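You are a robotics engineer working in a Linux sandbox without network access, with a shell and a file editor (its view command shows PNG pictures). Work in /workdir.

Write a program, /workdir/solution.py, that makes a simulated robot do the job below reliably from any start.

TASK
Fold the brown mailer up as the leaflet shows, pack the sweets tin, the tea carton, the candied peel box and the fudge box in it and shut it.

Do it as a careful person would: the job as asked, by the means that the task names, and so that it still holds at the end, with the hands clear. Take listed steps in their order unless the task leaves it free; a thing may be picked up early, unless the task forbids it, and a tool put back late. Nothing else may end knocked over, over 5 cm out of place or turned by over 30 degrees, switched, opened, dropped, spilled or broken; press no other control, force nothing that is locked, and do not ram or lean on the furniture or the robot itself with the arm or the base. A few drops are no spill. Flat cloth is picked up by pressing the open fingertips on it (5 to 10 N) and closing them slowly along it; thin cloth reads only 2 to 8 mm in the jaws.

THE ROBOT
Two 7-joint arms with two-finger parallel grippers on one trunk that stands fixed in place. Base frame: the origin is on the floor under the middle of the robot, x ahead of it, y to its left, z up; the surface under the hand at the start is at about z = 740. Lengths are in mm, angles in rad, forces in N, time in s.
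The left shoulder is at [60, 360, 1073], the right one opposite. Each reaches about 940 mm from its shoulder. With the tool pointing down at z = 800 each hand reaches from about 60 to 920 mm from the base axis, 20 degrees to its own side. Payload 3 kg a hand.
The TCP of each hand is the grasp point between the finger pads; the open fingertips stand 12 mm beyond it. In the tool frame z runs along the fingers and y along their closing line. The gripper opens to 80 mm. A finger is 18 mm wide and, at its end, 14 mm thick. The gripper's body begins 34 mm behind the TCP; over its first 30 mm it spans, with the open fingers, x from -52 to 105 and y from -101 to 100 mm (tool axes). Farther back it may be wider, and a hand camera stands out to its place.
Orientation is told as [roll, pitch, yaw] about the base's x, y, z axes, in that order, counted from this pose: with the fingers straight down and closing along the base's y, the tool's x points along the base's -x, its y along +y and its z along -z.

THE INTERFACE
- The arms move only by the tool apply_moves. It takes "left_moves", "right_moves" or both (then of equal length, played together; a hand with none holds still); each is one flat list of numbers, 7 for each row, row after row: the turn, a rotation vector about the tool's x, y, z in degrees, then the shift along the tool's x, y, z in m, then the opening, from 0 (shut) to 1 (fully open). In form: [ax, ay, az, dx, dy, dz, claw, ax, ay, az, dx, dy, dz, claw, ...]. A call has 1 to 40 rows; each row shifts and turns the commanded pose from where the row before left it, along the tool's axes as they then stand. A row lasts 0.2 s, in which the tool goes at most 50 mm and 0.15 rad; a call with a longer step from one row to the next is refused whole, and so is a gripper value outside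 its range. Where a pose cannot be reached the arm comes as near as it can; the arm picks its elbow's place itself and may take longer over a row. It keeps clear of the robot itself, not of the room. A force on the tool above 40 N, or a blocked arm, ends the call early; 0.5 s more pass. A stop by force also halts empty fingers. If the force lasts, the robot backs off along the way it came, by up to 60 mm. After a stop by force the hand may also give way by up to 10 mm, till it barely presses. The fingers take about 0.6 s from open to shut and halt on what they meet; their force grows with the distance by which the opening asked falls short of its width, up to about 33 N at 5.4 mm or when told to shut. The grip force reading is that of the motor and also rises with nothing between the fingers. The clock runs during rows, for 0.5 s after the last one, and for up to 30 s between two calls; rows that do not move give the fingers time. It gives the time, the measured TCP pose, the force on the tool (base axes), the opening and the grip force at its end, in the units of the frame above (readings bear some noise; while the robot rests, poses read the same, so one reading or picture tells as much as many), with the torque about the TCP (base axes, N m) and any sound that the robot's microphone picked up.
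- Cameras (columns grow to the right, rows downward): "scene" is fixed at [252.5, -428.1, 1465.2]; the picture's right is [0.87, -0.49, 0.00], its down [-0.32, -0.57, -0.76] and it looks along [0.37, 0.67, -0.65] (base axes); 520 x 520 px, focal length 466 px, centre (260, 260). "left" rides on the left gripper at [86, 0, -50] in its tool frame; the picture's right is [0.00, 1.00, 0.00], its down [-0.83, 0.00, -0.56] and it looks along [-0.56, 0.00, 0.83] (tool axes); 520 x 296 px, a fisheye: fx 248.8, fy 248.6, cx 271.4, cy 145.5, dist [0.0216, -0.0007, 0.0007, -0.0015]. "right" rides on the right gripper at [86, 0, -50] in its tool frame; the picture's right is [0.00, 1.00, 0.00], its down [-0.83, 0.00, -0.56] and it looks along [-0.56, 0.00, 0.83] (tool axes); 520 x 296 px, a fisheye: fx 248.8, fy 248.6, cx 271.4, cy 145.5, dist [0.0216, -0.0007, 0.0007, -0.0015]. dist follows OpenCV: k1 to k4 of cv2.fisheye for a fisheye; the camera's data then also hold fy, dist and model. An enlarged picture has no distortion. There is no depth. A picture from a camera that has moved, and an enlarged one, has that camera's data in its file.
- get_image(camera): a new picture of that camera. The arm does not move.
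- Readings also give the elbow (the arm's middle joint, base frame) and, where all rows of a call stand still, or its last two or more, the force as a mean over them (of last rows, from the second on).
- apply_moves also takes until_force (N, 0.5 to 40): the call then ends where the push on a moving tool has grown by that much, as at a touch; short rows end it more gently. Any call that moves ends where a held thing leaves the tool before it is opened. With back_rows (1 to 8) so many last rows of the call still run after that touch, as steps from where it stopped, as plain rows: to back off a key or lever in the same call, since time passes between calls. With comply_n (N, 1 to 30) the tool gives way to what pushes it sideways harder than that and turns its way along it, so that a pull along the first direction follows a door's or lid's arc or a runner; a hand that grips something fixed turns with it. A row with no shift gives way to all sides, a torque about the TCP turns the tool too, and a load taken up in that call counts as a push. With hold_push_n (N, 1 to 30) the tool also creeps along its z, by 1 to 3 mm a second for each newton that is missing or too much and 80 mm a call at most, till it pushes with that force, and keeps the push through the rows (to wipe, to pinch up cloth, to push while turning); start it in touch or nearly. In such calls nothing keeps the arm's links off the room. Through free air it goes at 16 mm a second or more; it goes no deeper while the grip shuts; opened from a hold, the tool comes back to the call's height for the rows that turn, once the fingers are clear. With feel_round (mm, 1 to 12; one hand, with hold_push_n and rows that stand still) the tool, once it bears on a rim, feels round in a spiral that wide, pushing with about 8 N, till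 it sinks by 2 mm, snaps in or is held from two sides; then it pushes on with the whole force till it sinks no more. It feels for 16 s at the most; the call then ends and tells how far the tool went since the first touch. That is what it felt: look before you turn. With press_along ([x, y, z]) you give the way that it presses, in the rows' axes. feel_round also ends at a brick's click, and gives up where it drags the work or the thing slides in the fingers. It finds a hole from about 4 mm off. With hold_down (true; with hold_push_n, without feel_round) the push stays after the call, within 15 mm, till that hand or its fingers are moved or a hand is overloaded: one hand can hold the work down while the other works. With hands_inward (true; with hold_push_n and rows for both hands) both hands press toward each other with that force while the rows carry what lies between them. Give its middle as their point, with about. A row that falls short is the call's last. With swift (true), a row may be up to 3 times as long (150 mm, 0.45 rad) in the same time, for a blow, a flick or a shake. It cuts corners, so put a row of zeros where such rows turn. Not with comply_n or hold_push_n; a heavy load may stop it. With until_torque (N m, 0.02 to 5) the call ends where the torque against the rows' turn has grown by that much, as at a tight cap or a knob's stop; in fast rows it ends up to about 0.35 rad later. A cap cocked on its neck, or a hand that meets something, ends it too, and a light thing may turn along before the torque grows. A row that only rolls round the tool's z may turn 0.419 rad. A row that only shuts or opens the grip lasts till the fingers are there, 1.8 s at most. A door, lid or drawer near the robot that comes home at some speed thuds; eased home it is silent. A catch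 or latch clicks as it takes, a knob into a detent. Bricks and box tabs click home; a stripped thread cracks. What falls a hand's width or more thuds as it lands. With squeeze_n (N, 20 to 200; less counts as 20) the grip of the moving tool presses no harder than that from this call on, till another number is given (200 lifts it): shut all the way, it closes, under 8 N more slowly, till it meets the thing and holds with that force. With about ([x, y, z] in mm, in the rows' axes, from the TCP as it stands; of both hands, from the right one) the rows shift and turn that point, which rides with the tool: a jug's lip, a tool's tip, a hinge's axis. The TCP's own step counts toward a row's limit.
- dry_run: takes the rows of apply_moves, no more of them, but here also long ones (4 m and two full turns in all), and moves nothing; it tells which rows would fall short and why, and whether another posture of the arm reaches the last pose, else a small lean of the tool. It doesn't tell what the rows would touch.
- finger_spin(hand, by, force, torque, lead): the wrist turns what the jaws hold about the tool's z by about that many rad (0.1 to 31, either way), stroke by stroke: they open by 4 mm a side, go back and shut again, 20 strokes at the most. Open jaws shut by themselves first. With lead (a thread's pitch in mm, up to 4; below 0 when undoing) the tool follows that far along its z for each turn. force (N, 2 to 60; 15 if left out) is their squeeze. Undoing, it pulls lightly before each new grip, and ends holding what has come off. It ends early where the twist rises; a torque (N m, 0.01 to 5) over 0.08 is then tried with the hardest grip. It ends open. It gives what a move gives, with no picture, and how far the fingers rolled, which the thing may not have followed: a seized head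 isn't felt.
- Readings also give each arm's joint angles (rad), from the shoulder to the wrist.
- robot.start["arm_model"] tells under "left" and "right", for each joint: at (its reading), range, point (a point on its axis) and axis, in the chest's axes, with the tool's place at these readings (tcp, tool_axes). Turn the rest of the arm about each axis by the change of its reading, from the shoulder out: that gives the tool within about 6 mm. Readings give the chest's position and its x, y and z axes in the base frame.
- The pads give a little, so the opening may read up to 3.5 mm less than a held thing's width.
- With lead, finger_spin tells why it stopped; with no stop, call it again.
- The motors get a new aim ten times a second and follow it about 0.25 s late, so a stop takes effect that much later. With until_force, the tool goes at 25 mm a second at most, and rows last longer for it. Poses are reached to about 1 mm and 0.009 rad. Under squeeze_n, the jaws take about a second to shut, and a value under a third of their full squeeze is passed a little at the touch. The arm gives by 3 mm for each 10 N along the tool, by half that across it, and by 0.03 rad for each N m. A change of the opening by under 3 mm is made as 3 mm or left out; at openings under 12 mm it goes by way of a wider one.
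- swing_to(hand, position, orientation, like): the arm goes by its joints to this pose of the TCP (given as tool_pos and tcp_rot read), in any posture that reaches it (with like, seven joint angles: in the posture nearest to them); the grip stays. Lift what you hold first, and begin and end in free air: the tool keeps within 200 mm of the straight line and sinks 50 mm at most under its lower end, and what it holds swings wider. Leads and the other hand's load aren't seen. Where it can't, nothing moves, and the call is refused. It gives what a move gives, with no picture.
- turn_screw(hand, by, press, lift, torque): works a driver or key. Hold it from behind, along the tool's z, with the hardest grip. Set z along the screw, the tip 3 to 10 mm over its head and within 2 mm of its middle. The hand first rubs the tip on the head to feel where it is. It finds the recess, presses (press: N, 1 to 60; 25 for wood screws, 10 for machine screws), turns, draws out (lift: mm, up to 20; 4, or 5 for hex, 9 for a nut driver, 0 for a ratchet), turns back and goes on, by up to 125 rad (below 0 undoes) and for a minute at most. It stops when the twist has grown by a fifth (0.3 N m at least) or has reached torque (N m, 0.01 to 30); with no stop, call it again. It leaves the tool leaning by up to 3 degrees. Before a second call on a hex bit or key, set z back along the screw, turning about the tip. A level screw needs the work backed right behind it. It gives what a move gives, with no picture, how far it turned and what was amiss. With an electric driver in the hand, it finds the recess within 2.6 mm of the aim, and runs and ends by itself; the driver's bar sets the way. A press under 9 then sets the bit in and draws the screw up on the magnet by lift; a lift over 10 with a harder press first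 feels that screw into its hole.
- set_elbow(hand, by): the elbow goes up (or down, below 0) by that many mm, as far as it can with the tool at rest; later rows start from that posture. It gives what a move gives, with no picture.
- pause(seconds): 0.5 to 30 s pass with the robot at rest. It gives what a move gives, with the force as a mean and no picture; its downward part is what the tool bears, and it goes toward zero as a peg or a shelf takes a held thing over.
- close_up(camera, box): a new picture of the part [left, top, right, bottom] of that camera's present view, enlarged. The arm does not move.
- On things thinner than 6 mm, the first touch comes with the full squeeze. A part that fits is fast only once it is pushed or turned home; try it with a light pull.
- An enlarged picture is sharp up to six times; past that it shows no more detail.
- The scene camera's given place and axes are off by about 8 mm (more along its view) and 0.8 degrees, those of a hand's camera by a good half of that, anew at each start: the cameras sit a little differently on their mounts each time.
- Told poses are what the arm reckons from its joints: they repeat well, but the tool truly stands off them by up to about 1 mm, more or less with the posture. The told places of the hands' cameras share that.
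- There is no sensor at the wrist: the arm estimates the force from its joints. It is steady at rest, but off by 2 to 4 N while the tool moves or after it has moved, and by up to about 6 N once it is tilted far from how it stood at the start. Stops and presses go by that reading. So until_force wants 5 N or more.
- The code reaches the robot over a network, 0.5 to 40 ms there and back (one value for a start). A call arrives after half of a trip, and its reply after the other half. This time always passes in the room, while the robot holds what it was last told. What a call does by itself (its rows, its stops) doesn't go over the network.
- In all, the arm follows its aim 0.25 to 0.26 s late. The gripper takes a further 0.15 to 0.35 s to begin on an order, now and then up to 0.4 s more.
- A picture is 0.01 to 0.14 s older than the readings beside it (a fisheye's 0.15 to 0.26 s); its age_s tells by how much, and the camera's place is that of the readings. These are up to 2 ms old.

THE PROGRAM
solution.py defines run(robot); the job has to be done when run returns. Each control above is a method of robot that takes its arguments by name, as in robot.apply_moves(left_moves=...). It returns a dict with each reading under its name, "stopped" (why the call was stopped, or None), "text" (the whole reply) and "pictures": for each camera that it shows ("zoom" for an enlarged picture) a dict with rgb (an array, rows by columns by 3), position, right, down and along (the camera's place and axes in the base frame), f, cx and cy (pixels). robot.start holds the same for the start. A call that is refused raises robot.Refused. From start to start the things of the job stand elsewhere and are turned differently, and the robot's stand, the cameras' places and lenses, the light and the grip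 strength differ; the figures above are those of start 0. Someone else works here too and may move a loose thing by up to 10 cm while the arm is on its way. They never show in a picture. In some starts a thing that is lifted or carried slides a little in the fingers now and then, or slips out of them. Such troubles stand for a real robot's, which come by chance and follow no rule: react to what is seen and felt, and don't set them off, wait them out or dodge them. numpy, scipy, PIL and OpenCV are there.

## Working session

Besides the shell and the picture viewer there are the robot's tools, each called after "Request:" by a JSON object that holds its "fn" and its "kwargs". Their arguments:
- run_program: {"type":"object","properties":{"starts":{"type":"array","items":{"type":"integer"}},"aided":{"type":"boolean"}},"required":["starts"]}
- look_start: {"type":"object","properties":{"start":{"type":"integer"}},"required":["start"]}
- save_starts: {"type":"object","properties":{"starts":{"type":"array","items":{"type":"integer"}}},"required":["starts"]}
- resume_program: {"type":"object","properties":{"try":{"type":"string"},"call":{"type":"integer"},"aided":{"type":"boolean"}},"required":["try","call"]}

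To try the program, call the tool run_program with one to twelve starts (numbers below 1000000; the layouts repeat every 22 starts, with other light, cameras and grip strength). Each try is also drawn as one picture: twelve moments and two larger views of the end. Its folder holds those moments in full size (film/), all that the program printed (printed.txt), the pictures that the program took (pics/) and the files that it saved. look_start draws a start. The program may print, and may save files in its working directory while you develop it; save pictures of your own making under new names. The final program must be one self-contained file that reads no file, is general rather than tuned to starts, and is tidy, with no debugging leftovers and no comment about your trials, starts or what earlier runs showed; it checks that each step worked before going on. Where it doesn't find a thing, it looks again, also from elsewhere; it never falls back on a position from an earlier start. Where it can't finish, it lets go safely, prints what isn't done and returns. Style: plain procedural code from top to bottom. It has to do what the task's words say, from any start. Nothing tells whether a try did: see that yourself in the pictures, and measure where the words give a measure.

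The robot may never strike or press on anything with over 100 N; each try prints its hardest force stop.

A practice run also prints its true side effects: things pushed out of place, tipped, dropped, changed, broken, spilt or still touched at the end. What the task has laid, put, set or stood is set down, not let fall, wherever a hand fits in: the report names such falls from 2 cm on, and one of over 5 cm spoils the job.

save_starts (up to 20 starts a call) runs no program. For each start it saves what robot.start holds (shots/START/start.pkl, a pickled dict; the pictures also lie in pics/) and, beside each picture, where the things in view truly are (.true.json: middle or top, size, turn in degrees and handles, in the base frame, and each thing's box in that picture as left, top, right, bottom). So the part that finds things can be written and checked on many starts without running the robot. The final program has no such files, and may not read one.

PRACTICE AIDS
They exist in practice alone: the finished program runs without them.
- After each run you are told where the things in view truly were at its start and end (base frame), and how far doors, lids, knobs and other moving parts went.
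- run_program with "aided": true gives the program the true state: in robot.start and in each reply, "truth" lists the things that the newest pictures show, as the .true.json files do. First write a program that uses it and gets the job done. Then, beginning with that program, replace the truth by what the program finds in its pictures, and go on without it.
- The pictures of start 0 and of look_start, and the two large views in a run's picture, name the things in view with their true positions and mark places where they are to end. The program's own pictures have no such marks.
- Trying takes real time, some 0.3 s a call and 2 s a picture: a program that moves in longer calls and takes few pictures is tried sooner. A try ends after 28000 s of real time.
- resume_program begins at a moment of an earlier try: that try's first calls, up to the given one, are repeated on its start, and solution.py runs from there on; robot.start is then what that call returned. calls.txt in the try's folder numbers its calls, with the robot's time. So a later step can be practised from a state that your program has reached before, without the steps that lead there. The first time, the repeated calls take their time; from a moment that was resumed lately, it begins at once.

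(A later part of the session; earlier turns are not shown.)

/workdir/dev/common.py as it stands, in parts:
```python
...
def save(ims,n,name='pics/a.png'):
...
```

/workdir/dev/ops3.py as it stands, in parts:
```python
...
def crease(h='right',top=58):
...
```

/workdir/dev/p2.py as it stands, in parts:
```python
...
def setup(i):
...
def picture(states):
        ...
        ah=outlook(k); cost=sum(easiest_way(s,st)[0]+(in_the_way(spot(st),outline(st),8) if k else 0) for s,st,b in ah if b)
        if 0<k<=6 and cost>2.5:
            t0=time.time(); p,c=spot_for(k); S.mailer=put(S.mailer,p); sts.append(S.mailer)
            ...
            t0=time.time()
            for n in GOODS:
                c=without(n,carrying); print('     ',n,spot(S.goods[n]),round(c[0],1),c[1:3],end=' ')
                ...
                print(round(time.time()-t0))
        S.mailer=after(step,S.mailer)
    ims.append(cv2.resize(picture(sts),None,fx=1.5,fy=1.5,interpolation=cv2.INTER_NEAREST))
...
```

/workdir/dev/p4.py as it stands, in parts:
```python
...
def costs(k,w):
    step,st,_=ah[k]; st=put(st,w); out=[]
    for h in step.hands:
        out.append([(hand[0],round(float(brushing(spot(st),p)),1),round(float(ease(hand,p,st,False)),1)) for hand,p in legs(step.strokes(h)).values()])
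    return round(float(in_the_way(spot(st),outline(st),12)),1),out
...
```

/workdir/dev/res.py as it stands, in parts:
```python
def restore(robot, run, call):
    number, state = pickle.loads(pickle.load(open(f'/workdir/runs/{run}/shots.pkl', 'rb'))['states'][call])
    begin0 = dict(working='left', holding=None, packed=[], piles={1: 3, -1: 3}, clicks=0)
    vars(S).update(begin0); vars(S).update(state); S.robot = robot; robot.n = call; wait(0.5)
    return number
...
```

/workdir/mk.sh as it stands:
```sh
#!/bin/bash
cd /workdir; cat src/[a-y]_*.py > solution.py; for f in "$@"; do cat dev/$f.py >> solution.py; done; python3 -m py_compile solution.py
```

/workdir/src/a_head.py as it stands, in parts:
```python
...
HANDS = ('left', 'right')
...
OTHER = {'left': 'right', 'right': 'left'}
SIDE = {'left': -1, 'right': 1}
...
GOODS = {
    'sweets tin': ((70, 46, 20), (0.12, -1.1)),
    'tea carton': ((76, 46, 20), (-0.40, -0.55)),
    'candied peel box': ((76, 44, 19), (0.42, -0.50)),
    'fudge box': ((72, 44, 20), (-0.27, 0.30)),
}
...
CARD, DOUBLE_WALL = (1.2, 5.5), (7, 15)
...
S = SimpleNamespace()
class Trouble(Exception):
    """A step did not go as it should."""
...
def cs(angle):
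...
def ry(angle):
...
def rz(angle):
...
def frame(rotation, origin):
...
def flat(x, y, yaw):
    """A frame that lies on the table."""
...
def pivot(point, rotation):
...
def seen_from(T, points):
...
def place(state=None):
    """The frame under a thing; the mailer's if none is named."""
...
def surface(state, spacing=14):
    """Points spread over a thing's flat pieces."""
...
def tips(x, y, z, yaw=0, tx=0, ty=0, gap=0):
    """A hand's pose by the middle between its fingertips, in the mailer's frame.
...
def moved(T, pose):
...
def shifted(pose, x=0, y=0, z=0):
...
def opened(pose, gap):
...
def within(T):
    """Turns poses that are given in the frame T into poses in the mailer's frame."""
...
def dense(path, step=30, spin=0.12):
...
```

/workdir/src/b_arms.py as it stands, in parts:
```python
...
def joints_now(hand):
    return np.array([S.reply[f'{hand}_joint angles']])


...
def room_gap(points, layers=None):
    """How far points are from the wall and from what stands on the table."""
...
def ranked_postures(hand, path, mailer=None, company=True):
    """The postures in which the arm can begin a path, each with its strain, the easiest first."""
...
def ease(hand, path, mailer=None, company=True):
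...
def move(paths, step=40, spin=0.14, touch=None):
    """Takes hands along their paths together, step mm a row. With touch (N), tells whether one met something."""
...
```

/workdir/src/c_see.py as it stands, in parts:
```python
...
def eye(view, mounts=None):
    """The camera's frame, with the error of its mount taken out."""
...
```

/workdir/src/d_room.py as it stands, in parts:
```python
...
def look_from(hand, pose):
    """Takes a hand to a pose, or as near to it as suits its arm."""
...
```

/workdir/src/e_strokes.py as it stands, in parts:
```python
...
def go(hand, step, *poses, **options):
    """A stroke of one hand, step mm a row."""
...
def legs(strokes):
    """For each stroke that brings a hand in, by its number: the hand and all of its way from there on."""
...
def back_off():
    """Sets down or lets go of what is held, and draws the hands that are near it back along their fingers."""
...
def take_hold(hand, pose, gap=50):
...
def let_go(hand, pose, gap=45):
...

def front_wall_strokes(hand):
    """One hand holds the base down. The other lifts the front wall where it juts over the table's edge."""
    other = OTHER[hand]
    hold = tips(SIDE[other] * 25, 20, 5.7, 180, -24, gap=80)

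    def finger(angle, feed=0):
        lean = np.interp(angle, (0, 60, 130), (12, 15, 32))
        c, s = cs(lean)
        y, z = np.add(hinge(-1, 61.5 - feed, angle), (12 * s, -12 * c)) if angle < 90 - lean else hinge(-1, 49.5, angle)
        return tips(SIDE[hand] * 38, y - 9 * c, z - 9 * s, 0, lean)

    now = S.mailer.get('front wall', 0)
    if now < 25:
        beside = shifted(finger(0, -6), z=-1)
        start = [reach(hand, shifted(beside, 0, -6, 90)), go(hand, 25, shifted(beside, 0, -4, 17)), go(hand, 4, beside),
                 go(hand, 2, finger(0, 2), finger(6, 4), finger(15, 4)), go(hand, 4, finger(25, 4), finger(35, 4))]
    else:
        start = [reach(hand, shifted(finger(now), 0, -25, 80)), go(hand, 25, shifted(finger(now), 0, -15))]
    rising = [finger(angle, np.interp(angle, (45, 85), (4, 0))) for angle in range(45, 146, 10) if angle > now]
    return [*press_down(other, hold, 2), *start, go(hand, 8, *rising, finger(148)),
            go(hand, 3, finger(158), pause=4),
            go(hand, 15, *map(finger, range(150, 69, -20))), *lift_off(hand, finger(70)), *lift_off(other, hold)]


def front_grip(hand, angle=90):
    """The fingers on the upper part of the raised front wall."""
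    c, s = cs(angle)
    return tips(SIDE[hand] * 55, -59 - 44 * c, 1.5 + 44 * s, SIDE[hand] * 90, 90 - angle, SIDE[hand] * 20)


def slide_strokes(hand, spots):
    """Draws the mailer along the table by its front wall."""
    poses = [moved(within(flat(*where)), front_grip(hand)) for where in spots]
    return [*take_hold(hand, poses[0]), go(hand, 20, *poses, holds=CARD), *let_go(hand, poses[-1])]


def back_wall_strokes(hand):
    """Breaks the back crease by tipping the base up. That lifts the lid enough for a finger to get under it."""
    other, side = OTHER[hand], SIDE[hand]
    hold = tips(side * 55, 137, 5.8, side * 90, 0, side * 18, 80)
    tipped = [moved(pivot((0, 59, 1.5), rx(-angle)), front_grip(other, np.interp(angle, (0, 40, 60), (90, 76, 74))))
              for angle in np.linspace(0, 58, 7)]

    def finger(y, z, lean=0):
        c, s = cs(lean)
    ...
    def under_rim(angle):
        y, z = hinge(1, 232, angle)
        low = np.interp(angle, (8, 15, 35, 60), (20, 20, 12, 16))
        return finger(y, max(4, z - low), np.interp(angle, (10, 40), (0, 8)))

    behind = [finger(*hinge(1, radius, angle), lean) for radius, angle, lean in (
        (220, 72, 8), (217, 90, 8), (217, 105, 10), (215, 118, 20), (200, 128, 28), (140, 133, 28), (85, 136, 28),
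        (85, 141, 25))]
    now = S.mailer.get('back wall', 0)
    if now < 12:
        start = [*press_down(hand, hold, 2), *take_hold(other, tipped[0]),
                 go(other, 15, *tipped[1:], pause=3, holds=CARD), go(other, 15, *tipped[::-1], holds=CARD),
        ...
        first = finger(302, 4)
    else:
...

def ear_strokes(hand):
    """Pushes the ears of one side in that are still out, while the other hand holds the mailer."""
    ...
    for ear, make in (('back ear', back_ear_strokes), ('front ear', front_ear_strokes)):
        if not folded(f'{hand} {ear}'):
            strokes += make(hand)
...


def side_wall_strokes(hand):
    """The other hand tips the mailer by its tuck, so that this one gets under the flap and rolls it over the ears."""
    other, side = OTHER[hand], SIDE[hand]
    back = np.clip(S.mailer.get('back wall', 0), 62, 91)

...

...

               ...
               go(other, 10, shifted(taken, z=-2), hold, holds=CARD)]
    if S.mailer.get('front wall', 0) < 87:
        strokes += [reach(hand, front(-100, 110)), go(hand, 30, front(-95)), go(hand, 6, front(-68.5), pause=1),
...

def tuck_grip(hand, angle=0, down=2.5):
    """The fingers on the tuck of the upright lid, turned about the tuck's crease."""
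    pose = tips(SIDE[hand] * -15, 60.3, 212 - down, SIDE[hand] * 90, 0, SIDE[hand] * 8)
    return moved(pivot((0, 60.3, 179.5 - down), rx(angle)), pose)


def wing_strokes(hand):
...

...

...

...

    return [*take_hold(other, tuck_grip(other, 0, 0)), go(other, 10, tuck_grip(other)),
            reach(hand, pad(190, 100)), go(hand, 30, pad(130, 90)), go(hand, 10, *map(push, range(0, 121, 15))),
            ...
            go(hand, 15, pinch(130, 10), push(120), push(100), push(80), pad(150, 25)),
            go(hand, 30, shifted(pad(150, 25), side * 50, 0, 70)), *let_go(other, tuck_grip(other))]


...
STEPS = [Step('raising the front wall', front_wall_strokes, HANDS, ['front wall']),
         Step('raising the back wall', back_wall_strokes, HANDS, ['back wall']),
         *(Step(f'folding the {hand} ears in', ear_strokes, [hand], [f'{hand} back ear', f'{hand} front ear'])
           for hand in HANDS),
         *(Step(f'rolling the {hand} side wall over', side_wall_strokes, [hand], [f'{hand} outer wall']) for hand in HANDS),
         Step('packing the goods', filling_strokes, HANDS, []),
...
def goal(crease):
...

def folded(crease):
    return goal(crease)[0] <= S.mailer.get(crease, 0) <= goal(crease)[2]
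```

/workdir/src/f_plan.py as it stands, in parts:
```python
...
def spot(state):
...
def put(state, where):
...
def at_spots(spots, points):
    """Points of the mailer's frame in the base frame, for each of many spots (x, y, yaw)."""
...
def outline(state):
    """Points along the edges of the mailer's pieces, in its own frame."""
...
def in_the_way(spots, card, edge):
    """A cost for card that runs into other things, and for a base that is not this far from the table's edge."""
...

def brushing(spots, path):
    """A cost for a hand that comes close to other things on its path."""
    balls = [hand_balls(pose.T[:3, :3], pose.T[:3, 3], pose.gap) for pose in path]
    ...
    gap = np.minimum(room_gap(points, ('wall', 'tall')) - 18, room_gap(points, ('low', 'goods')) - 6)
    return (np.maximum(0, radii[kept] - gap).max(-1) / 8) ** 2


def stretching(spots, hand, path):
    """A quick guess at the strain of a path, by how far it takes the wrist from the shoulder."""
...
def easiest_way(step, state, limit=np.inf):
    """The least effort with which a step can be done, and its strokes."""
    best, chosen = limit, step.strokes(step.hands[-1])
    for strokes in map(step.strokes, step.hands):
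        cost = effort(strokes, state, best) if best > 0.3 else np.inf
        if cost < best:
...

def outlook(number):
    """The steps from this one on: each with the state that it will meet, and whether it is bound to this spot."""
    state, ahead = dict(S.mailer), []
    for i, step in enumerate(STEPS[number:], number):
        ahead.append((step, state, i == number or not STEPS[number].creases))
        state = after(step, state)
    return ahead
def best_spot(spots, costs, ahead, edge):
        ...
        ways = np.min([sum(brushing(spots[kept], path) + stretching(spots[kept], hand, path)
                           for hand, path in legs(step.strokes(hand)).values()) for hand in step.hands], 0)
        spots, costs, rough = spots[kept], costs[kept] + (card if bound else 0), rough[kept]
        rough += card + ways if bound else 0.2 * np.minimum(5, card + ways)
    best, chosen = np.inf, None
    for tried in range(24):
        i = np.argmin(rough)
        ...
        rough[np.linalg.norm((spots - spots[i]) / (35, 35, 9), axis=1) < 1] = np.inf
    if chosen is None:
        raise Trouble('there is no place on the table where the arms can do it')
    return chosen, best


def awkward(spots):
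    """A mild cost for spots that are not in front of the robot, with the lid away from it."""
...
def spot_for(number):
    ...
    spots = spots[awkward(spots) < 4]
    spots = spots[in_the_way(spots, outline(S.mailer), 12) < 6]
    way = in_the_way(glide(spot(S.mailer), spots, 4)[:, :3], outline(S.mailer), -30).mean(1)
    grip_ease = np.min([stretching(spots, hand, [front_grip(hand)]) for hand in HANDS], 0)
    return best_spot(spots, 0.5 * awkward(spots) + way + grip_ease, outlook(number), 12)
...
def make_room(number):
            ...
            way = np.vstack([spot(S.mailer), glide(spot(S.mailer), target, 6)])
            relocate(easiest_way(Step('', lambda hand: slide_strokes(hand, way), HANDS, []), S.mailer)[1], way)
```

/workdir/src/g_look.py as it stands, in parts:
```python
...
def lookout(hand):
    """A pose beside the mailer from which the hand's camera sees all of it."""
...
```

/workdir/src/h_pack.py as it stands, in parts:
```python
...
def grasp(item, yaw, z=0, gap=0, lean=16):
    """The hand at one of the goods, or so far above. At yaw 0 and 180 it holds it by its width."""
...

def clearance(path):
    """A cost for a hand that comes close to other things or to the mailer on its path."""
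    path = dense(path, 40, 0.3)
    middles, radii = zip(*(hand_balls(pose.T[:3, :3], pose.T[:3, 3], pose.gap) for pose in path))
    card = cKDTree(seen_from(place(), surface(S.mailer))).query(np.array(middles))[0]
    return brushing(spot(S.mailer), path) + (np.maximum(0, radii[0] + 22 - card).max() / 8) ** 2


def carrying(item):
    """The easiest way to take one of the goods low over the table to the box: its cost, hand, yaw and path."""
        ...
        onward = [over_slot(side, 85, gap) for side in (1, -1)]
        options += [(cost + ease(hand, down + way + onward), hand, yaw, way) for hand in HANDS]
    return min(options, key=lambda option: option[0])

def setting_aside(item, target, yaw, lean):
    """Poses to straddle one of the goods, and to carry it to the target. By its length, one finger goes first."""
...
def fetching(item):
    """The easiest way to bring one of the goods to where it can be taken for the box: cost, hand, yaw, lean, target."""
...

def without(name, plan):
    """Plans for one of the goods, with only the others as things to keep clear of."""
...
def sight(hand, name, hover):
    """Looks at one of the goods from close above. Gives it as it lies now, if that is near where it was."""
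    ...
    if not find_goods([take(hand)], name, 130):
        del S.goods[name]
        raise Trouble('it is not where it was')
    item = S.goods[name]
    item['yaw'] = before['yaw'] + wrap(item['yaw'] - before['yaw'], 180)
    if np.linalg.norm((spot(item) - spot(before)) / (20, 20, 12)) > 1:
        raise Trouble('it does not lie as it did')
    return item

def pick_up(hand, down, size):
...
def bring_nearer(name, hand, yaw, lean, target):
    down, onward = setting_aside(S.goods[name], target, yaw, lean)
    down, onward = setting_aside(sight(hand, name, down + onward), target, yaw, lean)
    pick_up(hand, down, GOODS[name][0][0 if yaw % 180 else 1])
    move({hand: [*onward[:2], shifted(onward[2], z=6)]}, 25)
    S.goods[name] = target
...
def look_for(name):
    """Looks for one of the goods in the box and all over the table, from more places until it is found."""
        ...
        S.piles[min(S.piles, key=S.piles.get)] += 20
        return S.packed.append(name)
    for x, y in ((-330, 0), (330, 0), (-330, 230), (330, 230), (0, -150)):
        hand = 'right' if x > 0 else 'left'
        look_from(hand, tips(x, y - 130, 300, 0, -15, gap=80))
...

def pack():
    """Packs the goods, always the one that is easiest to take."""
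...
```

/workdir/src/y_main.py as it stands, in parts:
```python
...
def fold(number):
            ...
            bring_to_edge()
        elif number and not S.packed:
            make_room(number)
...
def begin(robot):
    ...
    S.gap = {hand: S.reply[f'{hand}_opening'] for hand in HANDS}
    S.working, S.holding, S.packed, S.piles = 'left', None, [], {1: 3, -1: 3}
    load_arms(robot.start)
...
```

```bash
cd /workdir && python3 - <<'EOF'
import re
p='src/e_strokes.py'; s=open(p).read()
s=s.replace("def front_wall_strokes(hand):","def front_wall_strokes(hand, state):").replace("now = S.mailer.get('front wall', 0)","now = state.get('front wall', 0)")
s=s.replace("def back_wall_strokes(hand):","def back_wall_strokes(hand, state):").replace("now = S.mailer.get('back wall', 0)","now = state.get('back wall', 0)")
s=s.replace("def ear_strokes(hand):","def ear_strokes(hand, state):").replace("if not folded(f'{hand} {ear}'):","if not folded(f'{hand} {ear}', state):")
s=s.replace("def side_wall_strokes(hand):","def side_wall_strokes(hand, state):").replace("back = np.clip(S.mailer.get('back wall', 0), 62, 91)","back = np.clip(state.get('back wall', 0), 62, 91)").replace("if S.mailer.get('front wall', 0) < 87:","if state.get('front wall', 0) < 87:")
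for n in ('filling','wing','tuck','lid'):
    s=s.replace(f"def {n}_strokes(hand):",f"def {n}_strokes(hand, state):")
s=s.replace("""def folded(crease):
    return goal(crease)[0] <= S.mailer.get(crease, 0) <= goal(crease)[2]""","""def folded(crease, state=None):
    return goal(crease)[0] <= (state or S.mailer).get(crease, 0) <= goal(crease)[2]""")
open(p,'w').write(s)
p='src/f_plan.py'; s=open(p).read()
s=s.replace("""    best, chosen = limit, step.strokes(step.hands[-1])
    for strokes in map(step.strokes, step.hands):
""","""    ways = [step.strokes(hand, state) for hand in step.hands]
    best, chosen = limit, ways[-1]
    for strokes in ways:
""")
s=s.replace("legs(step.strokes(hand)).values())","legs(step.strokes(hand, state)).values())")
s=s.replace("lambda hand: slide_strokes(hand, way)","lambda hand, _: slide_strokes(hand, way)")
open(p,'w').write(s)
EOF
sed -i 's/legs(step.strokes(h))/legs(step.strokes(h,st))/' dev/p4.py
python3 dev/p4.py 12 "[(505,-317,-86),(560,-250,-60),(540,-280,-75)]" "[1,2,3,4,5,6,7,8,9,10]"; python3 dev/p2.py 12 16 2>&1 | tail -30
```

```text
[ 553.  -343.6 -137.1] table [ 334.9 -329.1] -44.5 {'sweets tin': array([700.5, -63.7, -21.6]), 'tea carton': array([766.5,   6.3, -49.6]), 'candied peel box': array([ 862.1, -290.1,   97.6]), 'fudge box': array([ 846.8, -111.4,   31.9])}
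(505, -317, -86)
   1 (1.0, [[('l', 0.0, 2.1), ('r', 0.0, 0.0), ('r', 0.0, 0.0), ('l', 0.0, inf)], [('r', 0.0, 0.0), ('l', 0.0, 2.4), ('l', 0.0, 0.0), ('r', 0.0, 0.0)]])
   2 (1.0, [[('r', 0.0, 0.0), ('l', 0.0, 0.0), ('l', 0.0, 0.0)]])
   3 (1.0, [[('l', 0.0, 0.0), ('r', 0.0, 0.0), ('r', 0.0, 0.3)]])
   4 (1.0, [[('r', 0.0, 0.0), ('l', 0.0, 0.0)]])
   5 (1.0, [[('l', 0.0, 0.0), ('r', 0.0, 0.0)]])
   6 (1.0, [[('l', 0.0, 2.3)], [('r', 0.0, 0.1)]])
   7 (1.0, [[('r', 0.0, 0.0), ('l', 0.0, 0.0)]])
   8 (1.0, [[('l', 0.0, inf), ('r', 45.6, 2.3)]])
   9 (1.0, [[('l', 0.0, inf)], [('r', 0.0, 52.5)]])
   10 (1.0, [[('l', 0.0, inf), ('r', 0.0, 0.0)], [('r', 0.0, 0.7), ('l', 0.0, 3.9)]])
(560, -250, -60)
   1 (9.2, [[('l', 0.3, 0.0), ('r', 0.0, 0.0), ('r', 0.0, 0.0), ('l', 6.2, inf)], [('r', 0.0, 0.0), ('l', 0.0, 0.0), ('l', 0.0, 0.0), ('r', 4.0, inf)]])
   2 (2.3, [[('r', 0.0, 0.0), ('l', 0.0, 0.0), ('l', 0.0, 0.0)]])
   3 (2.3, [[('l', 0.0, 0.0), ('r', 0.0, 0.0), ('r', 0.0, 0.0)]])
   4 (2.3, [[('r', 0.0, 0.0), ('l', 0.0, 0.0)]])
   5 (2.3, [[('l', 0.0, 0.0), ('r', 0.0, 0.0)]])
   6 (2.3, [[('l', 0.0, 0.9)], [('r', 0.0, 0.0)]])
   7 (2.3, [[('r', 0.0, 0.0), ('l', 0.0, inf)]])
   8 (2.3, [[('l', 0.0, 0.0), ('r', 68.1, inf)]])
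   9 (2.3, [[('l', 0.0, 1.1)], [('r', 0.0, 21.7)]])
   10 (2.3, [[('l', 0.0, inf), ('r', 0.0, 0.0)], [('r', 0.0, 0.1), ('l', 0.0, 0.0)]])
(540, -280, -75)
   1 (2.6, [[('l', 0.0, 0.1), ('r', 0.0, 0.0), ('r', 0.0, 0.0), ('l', 0.2, inf)], [('r', 0.0, 0.0), ('l', 0.0, 0.0), ('l', 0.0, 0.0), ('r', 0.2, 2.1)]])
   2 (1.6, [[('r', 0.0, 0.0), ('l', 0.0, 0.0), ('l', 0.0, 0.0)]])
   3 (1.6, [[('l', 0.0, 0.0), ('r', 0.0, 0.0), ('r', 0.0, 0.0)]])
   4 (1.6, [[('r', 0.0, 0.0), ('l', 0.0, 0.0)]])
   5 (1.6, [[('l', 0.0, 0.0), ('r', 0.0, 0.0)]])
   6 (1.6, [[('l', 0.0, 1.2)], [('r', 0.0, 0.1)]])
   7 (1.6, [[('r', 0.0, 0.0), ('l', 0.0, 0.0)]])
   8 (1.6, [[('l', 0.0, inf), ('r', 68.1, 4.9)]])
   9 (1.6, [[('l', 0.0, inf)], [('r', 0.0, 38.1)]])
   10 (1.6, [[('l', 0.0, inf), ('r', 0.0, 0.0)], [('r', 0.0, 0.2), ('l', 0.2, 0.0)]])
12 [ 553.  -343.6 -137.1] edge [ 485.6 -297.7 -134.5] 0.7 0
   raising the back wall: 221.8 -> slide [ 505.6 -317.7  -86.5] 8.2 (3s) 3.9
Traceback (most recent call last):
  File "/workdir/dev/p2.py", line 24, in <module>
    t0=time.time(); p,c=spot_for(k); S.mailer=put(S.mailer,p); sts.append(S.mailer)
                        ~~~~~~~~^^^
  File "/workdir/src/f_plan.py", line 139, in spot_for
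    return best_spot(spots, 0.5 * awkward(spots) + way + grip_ease, outlook(number), 12)
  File "/workdir/src/f_plan.py", line 112, in best_spot
    raise Trouble('there is no place on the table where the arms can do it')
Trouble: there is no place on the table where the arms can do it
```

```bash
cd /workdir && python3 - <<'EOF'
p='src/e_strokes.py'; s=open(p).read()
s=s.replace('''def tuck_grip(hand, angle=0, down=2.5):
    """The fingers on the tuck of the upright lid, turned about the tuck's crease."""
    pose = tips(SIDE[hand] * -15, 60.3, 212 - down, SIDE[hand] * 90, 0, SIDE[hand] * 8)
''','''def tuck_grip(hand, angle=0, down=2.5, lean=8):
    """The fingers on the tuck of the upright lid, turned about the tuck's crease."""
    pose = tips(SIDE[hand] * (lean - 23), 60.3, 212 - down, SIDE[hand] * 90, 0, SIDE[hand] * lean)
''')
s=s.replace('''    return [*take_hold(other, tuck_grip(other, 0, 0)), go(other, 10, tuck_grip(other)),''','''    hold = tuck_grip(other, lean=28)
    return [*take_hold(other, shifted(hold, z=2.5)), go(other, 10, hold),''').replace("*let_go(other, tuck_grip(other))]","*let_go(other, hold)]")
open(p,'w').write(s)
p='src/f_plan.py'; s=open(p).read()
s=s.replace('''    """The steps from this one on: each with the state that it will meet, and whether it is bound to this spot."""
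    state, ahead = dict(S.mailer), []
    for i, step in enumerate(STEPS[number:], number):
        ahead.append((step, state, i == number or not STEPS[number].creases))
''','''    """The steps from this one on: each with the state that it will meet, and whether it is bound to this spot."""
    state, ahead = dict(S.mailer), []
    for i, step in enumerate(STEPS[number:], number):
        ahead.append((step, state, i == number))
''')
open(p,'w').write(s)
EOF
sed -i 's/if 0<k<=6 and cost>2.5/if 0<k and cost>2.5/' dev/p2.py; python3 dev/p2.py 12 16 2>&1 | tail -40
```

```text
12 [ 553.  -343.6 -137.1] edge [ 485.6 -297.7 -134.5] 0.7 0
   raising the back wall: 221.8 -> slide [ 505.6 -317.7  -86.5] 8.2 (3s) 3.9
      sweets tin [700.5 -63.7 -21.6] 1.8 ('left', 180) 0
      tea carton [766.5   6.3 -49.6] 40.1 ('right', 180) fetch 30.6 ('right', -90, 16) [ 696.5 -168.7  -49.6] 3
      candied peel box [ 862.1 -290.1   97.6] inf ('left', 0) fetch 9.3 ('right', 90, 16) [ 757.1 -395.1  157.6] 6
      fudge box [ 846.8 -111.4   31.9] 31.0 ('right', 180) fetch 37.9 ('right', 180, 16) [ 706.8 -286.4    1.9] 9
   folding the right wing: 41.5 -> slide [ 505.6 -317.7  -94.5] 3.0 (1s) 0.5
   folding the tuck: 46.9 -> slide [ 505.6 -277.7 -126.5] 1.9 (2s) 0.4
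   shutting the lid: inf -> slide [ 485.6 -337.7  -78.5] 2.5 (1s) 0.7
16 [ 590.  -347.9 -165. ] edge [ 523.5 -267.7 -134.5] 1.2 0
   raising the back wall: 223.8 -> slide [ 543.5 -287.7  -86.5] 20.1 (3s) 13.5
      sweets tin [ 841.1 -137.4   43.3] 51.3 ('right', 180) fetch 29.3 ('right', 90, 16) [ 736.1 -347.4  -16.7] 2
      tea carton [869.4 -40.2 -46.2] inf ('left', 0) fetch 96.4 ('right', -90, 42) [ 729.4 -110.2  -46.2] 5
      candied peel box [749.3  -9.6  72.2] 1.9 ('left', 0) 5
      fudge box [ 824.5 -251.8   58.3] 49.2 ('right', 180) fetch 15.7 ('right', 180, 16) [ 789.5 -356.8   -1.7] 8
   folding the right wing: 2.3
   folding the tuck: 54.1 -> slide [ 483.5 -287.7 -134.5] 1.8 (2s) 0.1
   shutting the lid: inf -> slide [ 583.5 -167.7 -134.5] 4.9 (1s) 1.1
```

```bash
cd /workdir && cat > dev/p6.py <<'EOF'
import sys; args=sys.argv[1:]; sys.argv=sys.argv[:1]; __name__='x'
exec(open('/workdir/dev/p2.py').read())
V=setup(int(args[0])); ah=outlook(0); S.mailer=put(ah[6][1],eval(args[1]))
for h in HANDS:
    T=place()@lookout(h).T; J=ranked_postures(h,[lookout(h)],None,False)
    if J: S.reply[h+'_joint angles']=J[0][1]; S.aim[h]=T
tg=[]
for n in args[2:]:
    n=[g for g in GOODS if g.startswith(n)][0]
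    def plan(item):
        f=fetching(item); print(n,spot(item),'direct',round(carrying(item)[0],1),'fetch',round(f[0],1),f[1:4],spot(f[4]),'later',round(carrying(f[4])[0],1),carrying(f[4])[1:3]); tg.append(f[4])
        for lean,yaw in product((16,30,42),(0,180,90,-90)):
            d,o=setting_aside(item,f[4],yaw,lean)
            print('   ',lean,yaw,'clear',round(clearance(d),1),round(clearance(d+o),1),[(h[0],round(ease(h,d,None,False),1),round(ease(h,d+o,None,False),1),round(ease(h,d+o),1)) for h in HANDS])
    without(n,plan)
save([cv2.resize(picture([S.mailer]+tg),None,fx=2.5,fy=2.5,interpolation=cv2.INTER_NEAREST),V[[v.camera for v in V].index('scene')].picture['rgb']],2)
EOF
python3 dev/p6.py 16 "(543,-287,-86)" tea sweets | sed 's/np.float64//g'
```

```text
tea carton [869.4 -40.2 -46.2] direct inf fetch 70.8 ('right', -90, 42) [ 729.4 -110.2  -46.2] later 1.3 ('left', 180)
    16 0 clear 37.5 37.5 [('l', inf, inf, inf), ('r', inf, inf, inf)]
    16 180 clear 37.5 37.5 [('l', inf, inf, inf), ('r', inf, inf, inf)]
    16 90 clear 68.1 68.1 [('l', inf, inf, inf), ('r', inf, inf, inf)]
    16 -90 clear 0.0 0.0 [('l', inf, inf, inf), ('r', inf, inf, inf)]
    30 0 clear 37.5 37.5 [('l', inf, inf, inf), ('r', inf, inf, inf)]
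    30 180 clear 37.5 37.7 [('l', inf, inf, inf), ('r', inf, inf, inf)]
    30 90 clear 68.1 68.1 [('l', inf, inf, inf), ('r', inf, inf, inf)]
    30 -90 clear 0.4 15.1 [('l', inf, inf, inf), ('r', inf, inf, inf)]
    42 0 clear 68.1 68.1 [('l', inf, inf, inf), ('r', inf, inf, inf)]
    42 180 clear 37.5 37.9 [('l', inf, inf, inf), ('r', inf, inf, inf)]
    42 90 clear 68.1 68.1 [('l', inf, inf, inf), ('r', inf, inf, inf)]
    42 -90 clear 1.6 61.6 [('l', inf, inf, inf), ('r', (1.1), (2.0), (3.5))]
sweets tin [ 841.1 -137.4   43.3] direct 38.9 fetch 9.5 ('right', 90, 16) [ 736.1 -347.4  -16.7] later 0.7 ('right', 0)
    16 0 clear 0.0 0.0 [('l', inf, inf, inf), ('r', inf, inf, inf)]
    16 180 clear 0.0 4.9 [('l', inf, inf, inf), ('r', (0.0), (22.0), (22.0))]
    16 90 clear 0.0 0.0 [('l', inf, inf, inf), ('r', (1.5), (2.4), (6.4))]
    16 -90 clear 4.7 5.4 [('l', inf, inf, inf), ('r', inf, inf, inf)]
    30 0 clear 22.2 22.2 [('l', inf, inf, inf), ('r', inf, inf, inf)]
    30 180 clear 0.0 59.1 [('l', inf, inf, inf), ('r', (0.0), (23.7), (23.7))]
    30 90 clear 5.2 5.2 [('l', inf, inf, inf), ('r', (0.4), (1.4), (9.8))]
    30 -90 clear 39.1 42.2 [('l', inf, inf, inf), ('r', inf, inf, inf)]
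    42 0 clear 68.1 68.1 [('l', inf, inf, inf), ('r', inf, inf, inf)]
    42 180 clear 0.0 65.8 [('l', inf, inf, inf), ('r', (0.0), (8.3), (8.3))]
    42 90 clear 10.6 10.6 [('l', inf, inf, inf), ('r', (1.3), (7.6), (9.7))]
    42 -90 clear 21.3 27.3 [('l', inf, inf, inf), ('r', inf, inf, inf)]
```

View /workdir/pics/a.png

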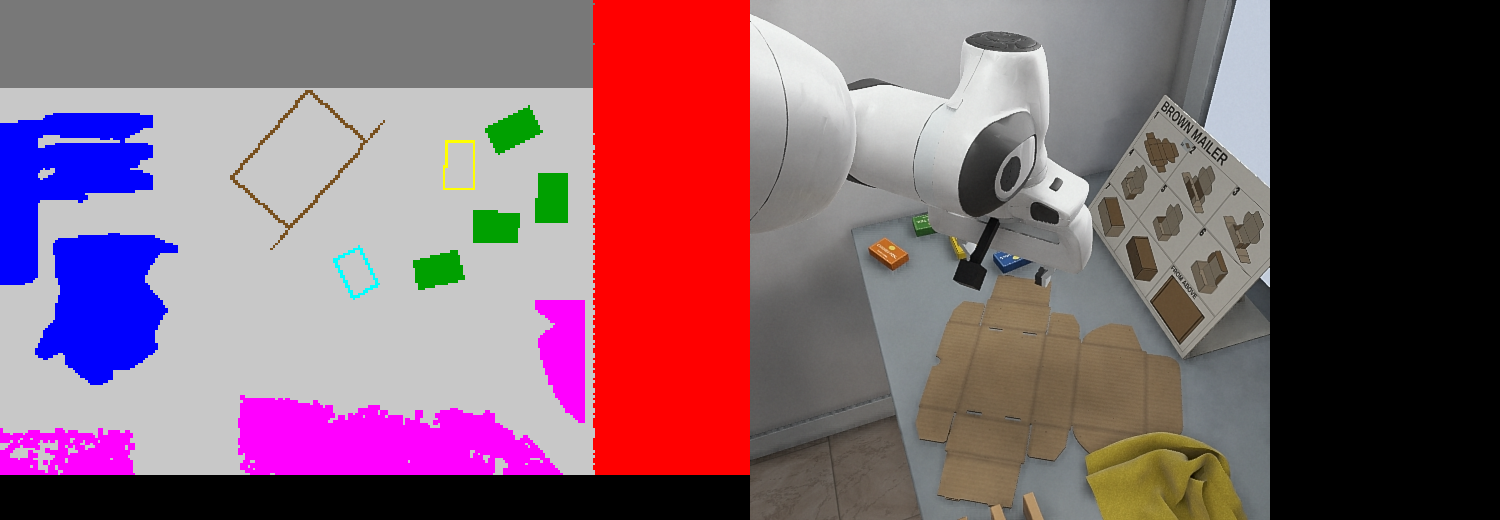

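```bash
cd /workdir && python3 - <<'EOF'
p='src/f_plan.py'; s=open(p).read()
s=s.replace('''def brushing(spots, path):
    """A cost for a hand that comes close to other things on its path."""''','''def brushing(spots, path, card=None):
    """A cost for a hand that comes close to other things on its path; to the mailer too, if its points are given."""''')
s=s.replace('''    return (np.maximum(0, radii[kept] - gap).max(-1) / 8) ** 2
''','''    if card:
        gap = np.minimum(gap, card.query(points, distance_upper_bound=80)[0] - 22)
    return (np.maximum(0, radii[kept] - gap).max(-1) / 8) ** 2
''')
s=s.replace('''    if chosen is None:
        raise Trouble('there is no place on the table where the arms can do it')
    return chosen, best
''','''    return chosen, best
''').replace("    best, chosen = np.inf, None\n    for tried in range(24):","    best, chosen = np.inf, spots[np.argmin(rough)]\n    for tried in range(24):")
s=s.replace("spots = spots[in_the_way(spots, outline(S.mailer), 12) < 6]","spots = spots[np.argsort(in_the_way(spots, outline(S.mailer), 12) + 0.01 * awkward(spots))[:2500]]") if False else s
open(p,'w').write(s)
p='src/h_pack.py'; s=open(p).read()
a=s.index('def clearance'); b=s.index('def carrying')
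s=s[:a]+'''def clearance(path):
    """A cost for a hand that comes close to other things or to the mailer on its path."""
    return brushing(spot(S.mailer), dense(path, 40, 0.3), cKDTree(surface(S.mailer)))


'''+s[b:]
a=s.index('def setting_aside'); b=s.index('def without')
s=s[:a]+'''def straddling(item, yaw, lean):
    """Poses that bring the fingers down on both sides of one of the goods. By its length, one finger goes first."""
    length, width, _ = GOODS[item['name']][0]
    at = within(place(item)) @ frame(rz(90 + yaw), (0, 0, 0))

    def pad(x, z, roll):
        tilt = frame(np.eye(3), (length / 2 + x - 40, 0, z)) @ pivot((40, 0, 10), ry(roll))
        return moved(at @ tilt, tips(0, 0, 10, 0, lean, 0, 80))

    if yaw % 180:
        return [pad(7, 90, 13), pad(7, 0, 13), pad(-2, 0, 13), pad(-0.5, 0, 0), grasp(item, yaw, 0, 80, lean)]
    return [grasp(item, yaw, z, width + 22, lean) for z in (90, 0)]


def setting_aside(item, target, yaw, lean):
    return [grasp(state, yaw, z, 0, lean) for state, z in ((item, 30), (target, 30), (target, 1))]


def fetching(item):
    """The easiest way to bring one of the goods to where it can be taken for the box: cost, hand, yaw, lean, target."""
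    grasps = []
    for lean, yaw in product((16, 30, 42), (0, 180, 90, -90)):
        down = straddling(item, yaw, lean)
        bias = lean / 30 + 0.5 * bool(yaw % 180)
        grasps += [(bias + clearance(down) + ease(hand, down, None, False), bias, hand, yaw, lean) for hand in HANDS]
    card = cKDTree(surface(S.mailer))
    spots = spot(item) + np.mgrid[-280:281:28, -280:281:28, -90:91:18].reshape(3, -1).T
    middles = at_spots(spots, [(0, 0, 0)])[:, 0]
    spots = spots[np.minimum(room_gap(middles), seen_from(S.table, middles)[:, 0]) > 55]
    later = np.linalg.norm((spots - spot(item)) / (200, 200, 120), axis=1) + np.min([
        brushing(spots, path, card) + np.min([stretching(spots, hand, path) for hand in HANDS], 0)
        for path in ([tips(0, 0, 10, yaw, 16, 0, 68)] for yaw in (90, -90))], 0)
    best = (np.inf,)
    for first, bias, hand, yaw, lean in sorted(grasps)[:3]:
        path = [tips(0, 0, 10, 90 + yaw, lean, 0, 80)]
        rough = later + brushing(spots, path, card) + stretching(spots, hand, path)
        for _ in range(6):
            i = np.argmin(rough)
            if first + rough[i] < best[0] - 0.5:
                target = put(item, spots[i])
                path = straddling(item, yaw, lean) + setting_aside(item, target, yaw, lean)
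                cost = bias + clearance(path) + ease(hand, path, None, False) + carrying(target)[0] + later[i] / 2
                best = min(best, (cost, hand, yaw, lean, target), key=lambda option: option[0])
            rough[np.linalg.norm((spots - spots[i]) / (60, 60, 40), axis=1) < 1] = np.inf
    return best


'''+s[b:]
s=s.replace('''    down, onward = setting_aside(S.goods[name], target, yaw, lean)
    down, onward = setting_aside(sight(hand, name, down + onward), target, yaw, lean)
    pick_up(hand, down, GOODS[name][0][0 if yaw % 180 else 1])
''','''    item = S.goods[name]
    item = sight(hand, name, straddling(item, yaw, lean) + setting_aside(item, target, yaw, lean))
    pick_up(hand, straddling(item, yaw, lean), GOODS[name][0][0 if yaw % 180 else 1])
    onward = setting_aside(item, target, yaw, lean)
''')
s=s.replace("cost + ease(hand, down + way + onward), hand","cost + ease(hand, down + way + onward, None, False), hand")
open(p,'w').write(s)
p='src/y_main.py'; s=open(p).read()
s=s.replace("elif number and not S.packed:","elif number:")
open(p,'w').write(s)
p='dev/p2.py'; s=open(p).read()
a=s.index("            for n in GOODS:"); b=s.index("        S.mailer=after")
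s=s[:a]+'''            left=list(GOODS)
            for _ in range(9):
                if not left: break
                pl={n:without(n,carrying) for n in left}; n=min(left,key=lambda n:pl[n][0]); c=pl[n]
                fs={m:without(m,fetching) for m in left} if c[0]>4 else {n:(np.inf,)}
                m=min(fs,key=lambda m:fs[m][0]); f=fs[m]
                if f[0]+1<c[0]: print('      fetch',m,spot(S.goods[m]),round(f[0],1),f[1:4],spot(f[4]),round(time.time()-t0)); S.goods[m]=f[4]
                else: print('      ',n,spot(S.goods[n]),round(c[0],1),c[1:3]); left.remove(n); del S.goods[n]
'''+s[b:]
open(p,'w').write(s)
EOF
(python3 dev/p2.py 12 7 > /tmp/a.txt 2>&1 &  python3 dev/p2.py 16 13 > /tmp/b.txt 2>&1; wait); cat /tmp/a.txt /tmp/b.txt
```

```text
12 [ 553.  -343.6 -137.1] edge [ 485.6 -297.7 -134.5] 0.7 0
   raising the back wall: 221.8 -> slide [ 505.6 -317.7  -86.5] 8.2 (3s) 3.9
       sweets tin [700.5 -63.7 -21.6] 0.7 ('right', 180)
      fetch tea carton [766.5   6.3 -49.6] 2.0 ('right', -90, 16) [710.5 -77.7 -31.6] 11
       tea carton [710.5 -77.7 -31.6] 0.7 ('right', 180)
      fetch fudge box [ 846.8 -111.4   31.9] 2.7 ('right', 180, 16) [ 706.8 -111.4   31.9] 20
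       fudge box [ 706.8 -111.4   31.9] 1.5 ('right', 180)
      fetch candied peel box [ 862.1 -290.1   97.6] 3.0 ('right', 90, 30) [ 750.1 -374.1  169.6] 23
       candied peel box [ 750.1 -374.1  169.6] 0.8 ('right', 180)
   folding the right wing: 41.5 -> slide [ 505.6 -317.7  -94.5] 3.0 (1s) 0.5
   folding the tuck: 46.9 -> slide [ 505.6 -277.7 -126.5] 1.9 (2s) 0.4
   shutting the lid: inf -> slide [ 485.6 -337.7  -78.5] 2.5 (1s) 0.7
7 [671.  104.3  20.1] edge [510. 128. -90.] 2.7 1
       sweets tin [490.5 432.4 135.8] 0.5 ('left', 180)
       fudge box [758.9 396.5  93.6] 0.8 ('left', 0)
       candied peel box [628.6 458.4 147. ] 2.5 ('left', 180)
      fetch tea carton [796.8 495.7  19.1] 35.7 ('left', 180, 42) [740.8 383.7   1.1] 4
       tea carton [740.8 383.7   1.1] 0.7 ('left', 0)
   folding the left wing: 68.9 -> slide [510.   8. -90.] 0.0 (2s) 0.0
16 [ 590.  -347.9 -165. ] edge [ 523.5 -267.7 -134.5] 1.2 0
   raising the back wall: 223.8 -> slide [ 543.5 -287.7  -86.5] 20.1 (2s) 13.5
       candied peel box [749.3  -9.6  72.2] 1.0 ('right', 180)
      fetch sweets tin [ 841.1 -137.4   43.3] 2.3 ('right', 180, 16) [757.1 -81.4 -10.7] 12
       sweets tin [757.1 -81.4 -10.7] 1.4 ('left', 180)
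      fetch tea carton [869.4 -40.2 -46.2] 4.5 ('right', -90, 42) [785.4 -96.2 -28.2] 20
       tea carton [785.4 -96.2 -28.2] 1.0 ('right', 180)
      fetch fudge box [ 824.5 -251.8   58.3] 21.5 ('right', 180, 30) [ 796.5 -307.8  -13.7] 26
      fetch fudge box [ 796.5 -307.8  -13.7] 2.1 ('right', -90, 16) [ 768.5 -363.8  -13.7] 28
       fudge box [ 768.5 -363.8  -13.7] 0.8 ('right', 0)
   folding the right wing: 2.3
   folding the tuck: 54.1 -> slide [ 483.5 -287.7 -134.5] 1.8 (2s) 0.1
   shutting the lid: inf -> slide [ 583.5 -167.7 -134.5] 4.9 (1s) 1.1
13 [ 441.9  171.1 -153.1] edge [312. 188. -90.] 2.3 1
   folding the left ears in: inf -> slide [ 472.  148. -114.] 3.4 (3s) 0.6
   folding the right ears in: 1.5
       candied peel box [558.3 400.9 127.1] 0.2 ('left', 0)
       fudge box [401.  420.   99.1] 0.7 ('left', 0)
       sweets tin [316.9 514.5 113.7] 2.8 ('left', 180)
      fetch tea carton [553.9 518.9 146.6] 1.5 ('left', 90, 16) [553.9 462.9 146.6] 3
       tea carton [553.9 462.9 146.6] 0.3 ('left', 0)
   folding the left wing: 82.7 -> slide [492.  88. -82.] 0.0 (2s) 0.0
```

```bash
cd /workdir && python3 - <<'EOF'
p='src/h_pack.py'; s=open(p).read()
a=s.index('def pack():')
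s=s[:a]+'''def pack_one(left):
    """Packs the one of these goods that is easiest to take, or first brings one nearer."""
    plans = {name: without(name, carrying) for name in left}
    action = put_in
    if min(plan[0] for plan in plans.values()) > 4:
        nearer = {name: without(name, fetching) for name in left}
        if min(plan[0] for plan in nearer.values()) + 1 < min(plan[0] for plan in plans.values()):
            plans, action = nearer, bring_nearer
    name = min(left, key=lambda name: plans[name][0] + 2 * S.mishaps.count(name))
    hand = plans[name][1]
    try:
        look_from(OTHER[hand], lookout(OTHER[hand]))
        action(name, *plans[name][1:])
    except Trouble as trouble:
        print(f'While packing the {name}: {trouble}.')
        S.mishaps.append(name)
        if S.holding:
            S.goods.pop(name, None)
        back_off()


def pack():
    for _ in range(20):
        left = [name for name in GOODS if name not in S.packed]
        lost = [name for name in left if name not in S.goods]
        if not left:
            return
        if lost:
            look_for(lost[0])
        else:
            pack_one(left)
    raise Trouble('not all of the goods are packed')
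'''
s=s.replace('''            del S.goods[name]
            return move({hand: [opened(outside''','''            S.packed.append(name)
            del S.goods[name]
            return move({hand: [opened(outside''')
open(p,'w').write(s)
p='src/y_main.py'; s=open(p).read()
s=s.replace("S.working, S.holding, S.packed, S.piles = 'left', None, [], {1: 3, -1: 3}","S.working, S.holding, S.packed, S.mishaps, S.piles = 'left', None, [], [], {1: 3, -1: 3}")
open(p,'w').write(s)
p='src/e_strokes.py'; s=open(p).read()
s=s.replace('''def front_grip(hand, angle=90):
    """The fingers on the upper part of the raised front wall."""
    c, s = cs(angle)
    return tips(SIDE[hand] * 55, -59 - 44 * c, 1.5 + 44 * s, SIDE[hand] * 90, 90 - angle, SIDE[hand] * 20)


def slide_strokes(hand, spots):
    """Draws the mailer along the table by its front wall."""
    poses = [moved(within(flat(*where)), front_grip(hand)) for where in spots]
    return [*take_hold(hand, poses[0]), go(hand, 20, *poses, holds=CARD), *let_go(hand, poses[-1])]
''','''def front_grip(hand, angle=90, x=55, height=44):
    """The fingers on the upper part of the raised front wall."""
    c, s = cs(angle)
    return tips(SIDE[hand] * x, -59 - height * c, 1.5 + height * s, SIDE[hand] * 90, 90 - angle, SIDE[hand] * 20)


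def slide_strokes(hand, spots):
    """Draws the mailer along the table by its front wall, which is taken above the goods."""
    poses = [moved(within(flat(*where)), front_grip(hand, 90, 25, 48 if S.packed else 44)) for where in spots]
    return [*take_hold(hand, poses[0], 40), go(hand, 20, *poses, holds=CARD), *let_go(hand, poses[-1], 30)]
''')
open(p,'w').write(s)
EOF
sed -i "s/piles={1: 3, -1: 3}, clicks=0/piles={1: 3, -1: 3}, clicks=0, mishaps=[]/" dev/res.py
sed -i "s/grip_ease = np.min(\[stretching(spots, hand, \[front_grip(hand)\])/grip_ease = np.min([stretching(spots, hand, [front_grip(hand, 90, 25)])/" src/f_plan.py
./mk.sh tail0
```

```text
(no output)
```

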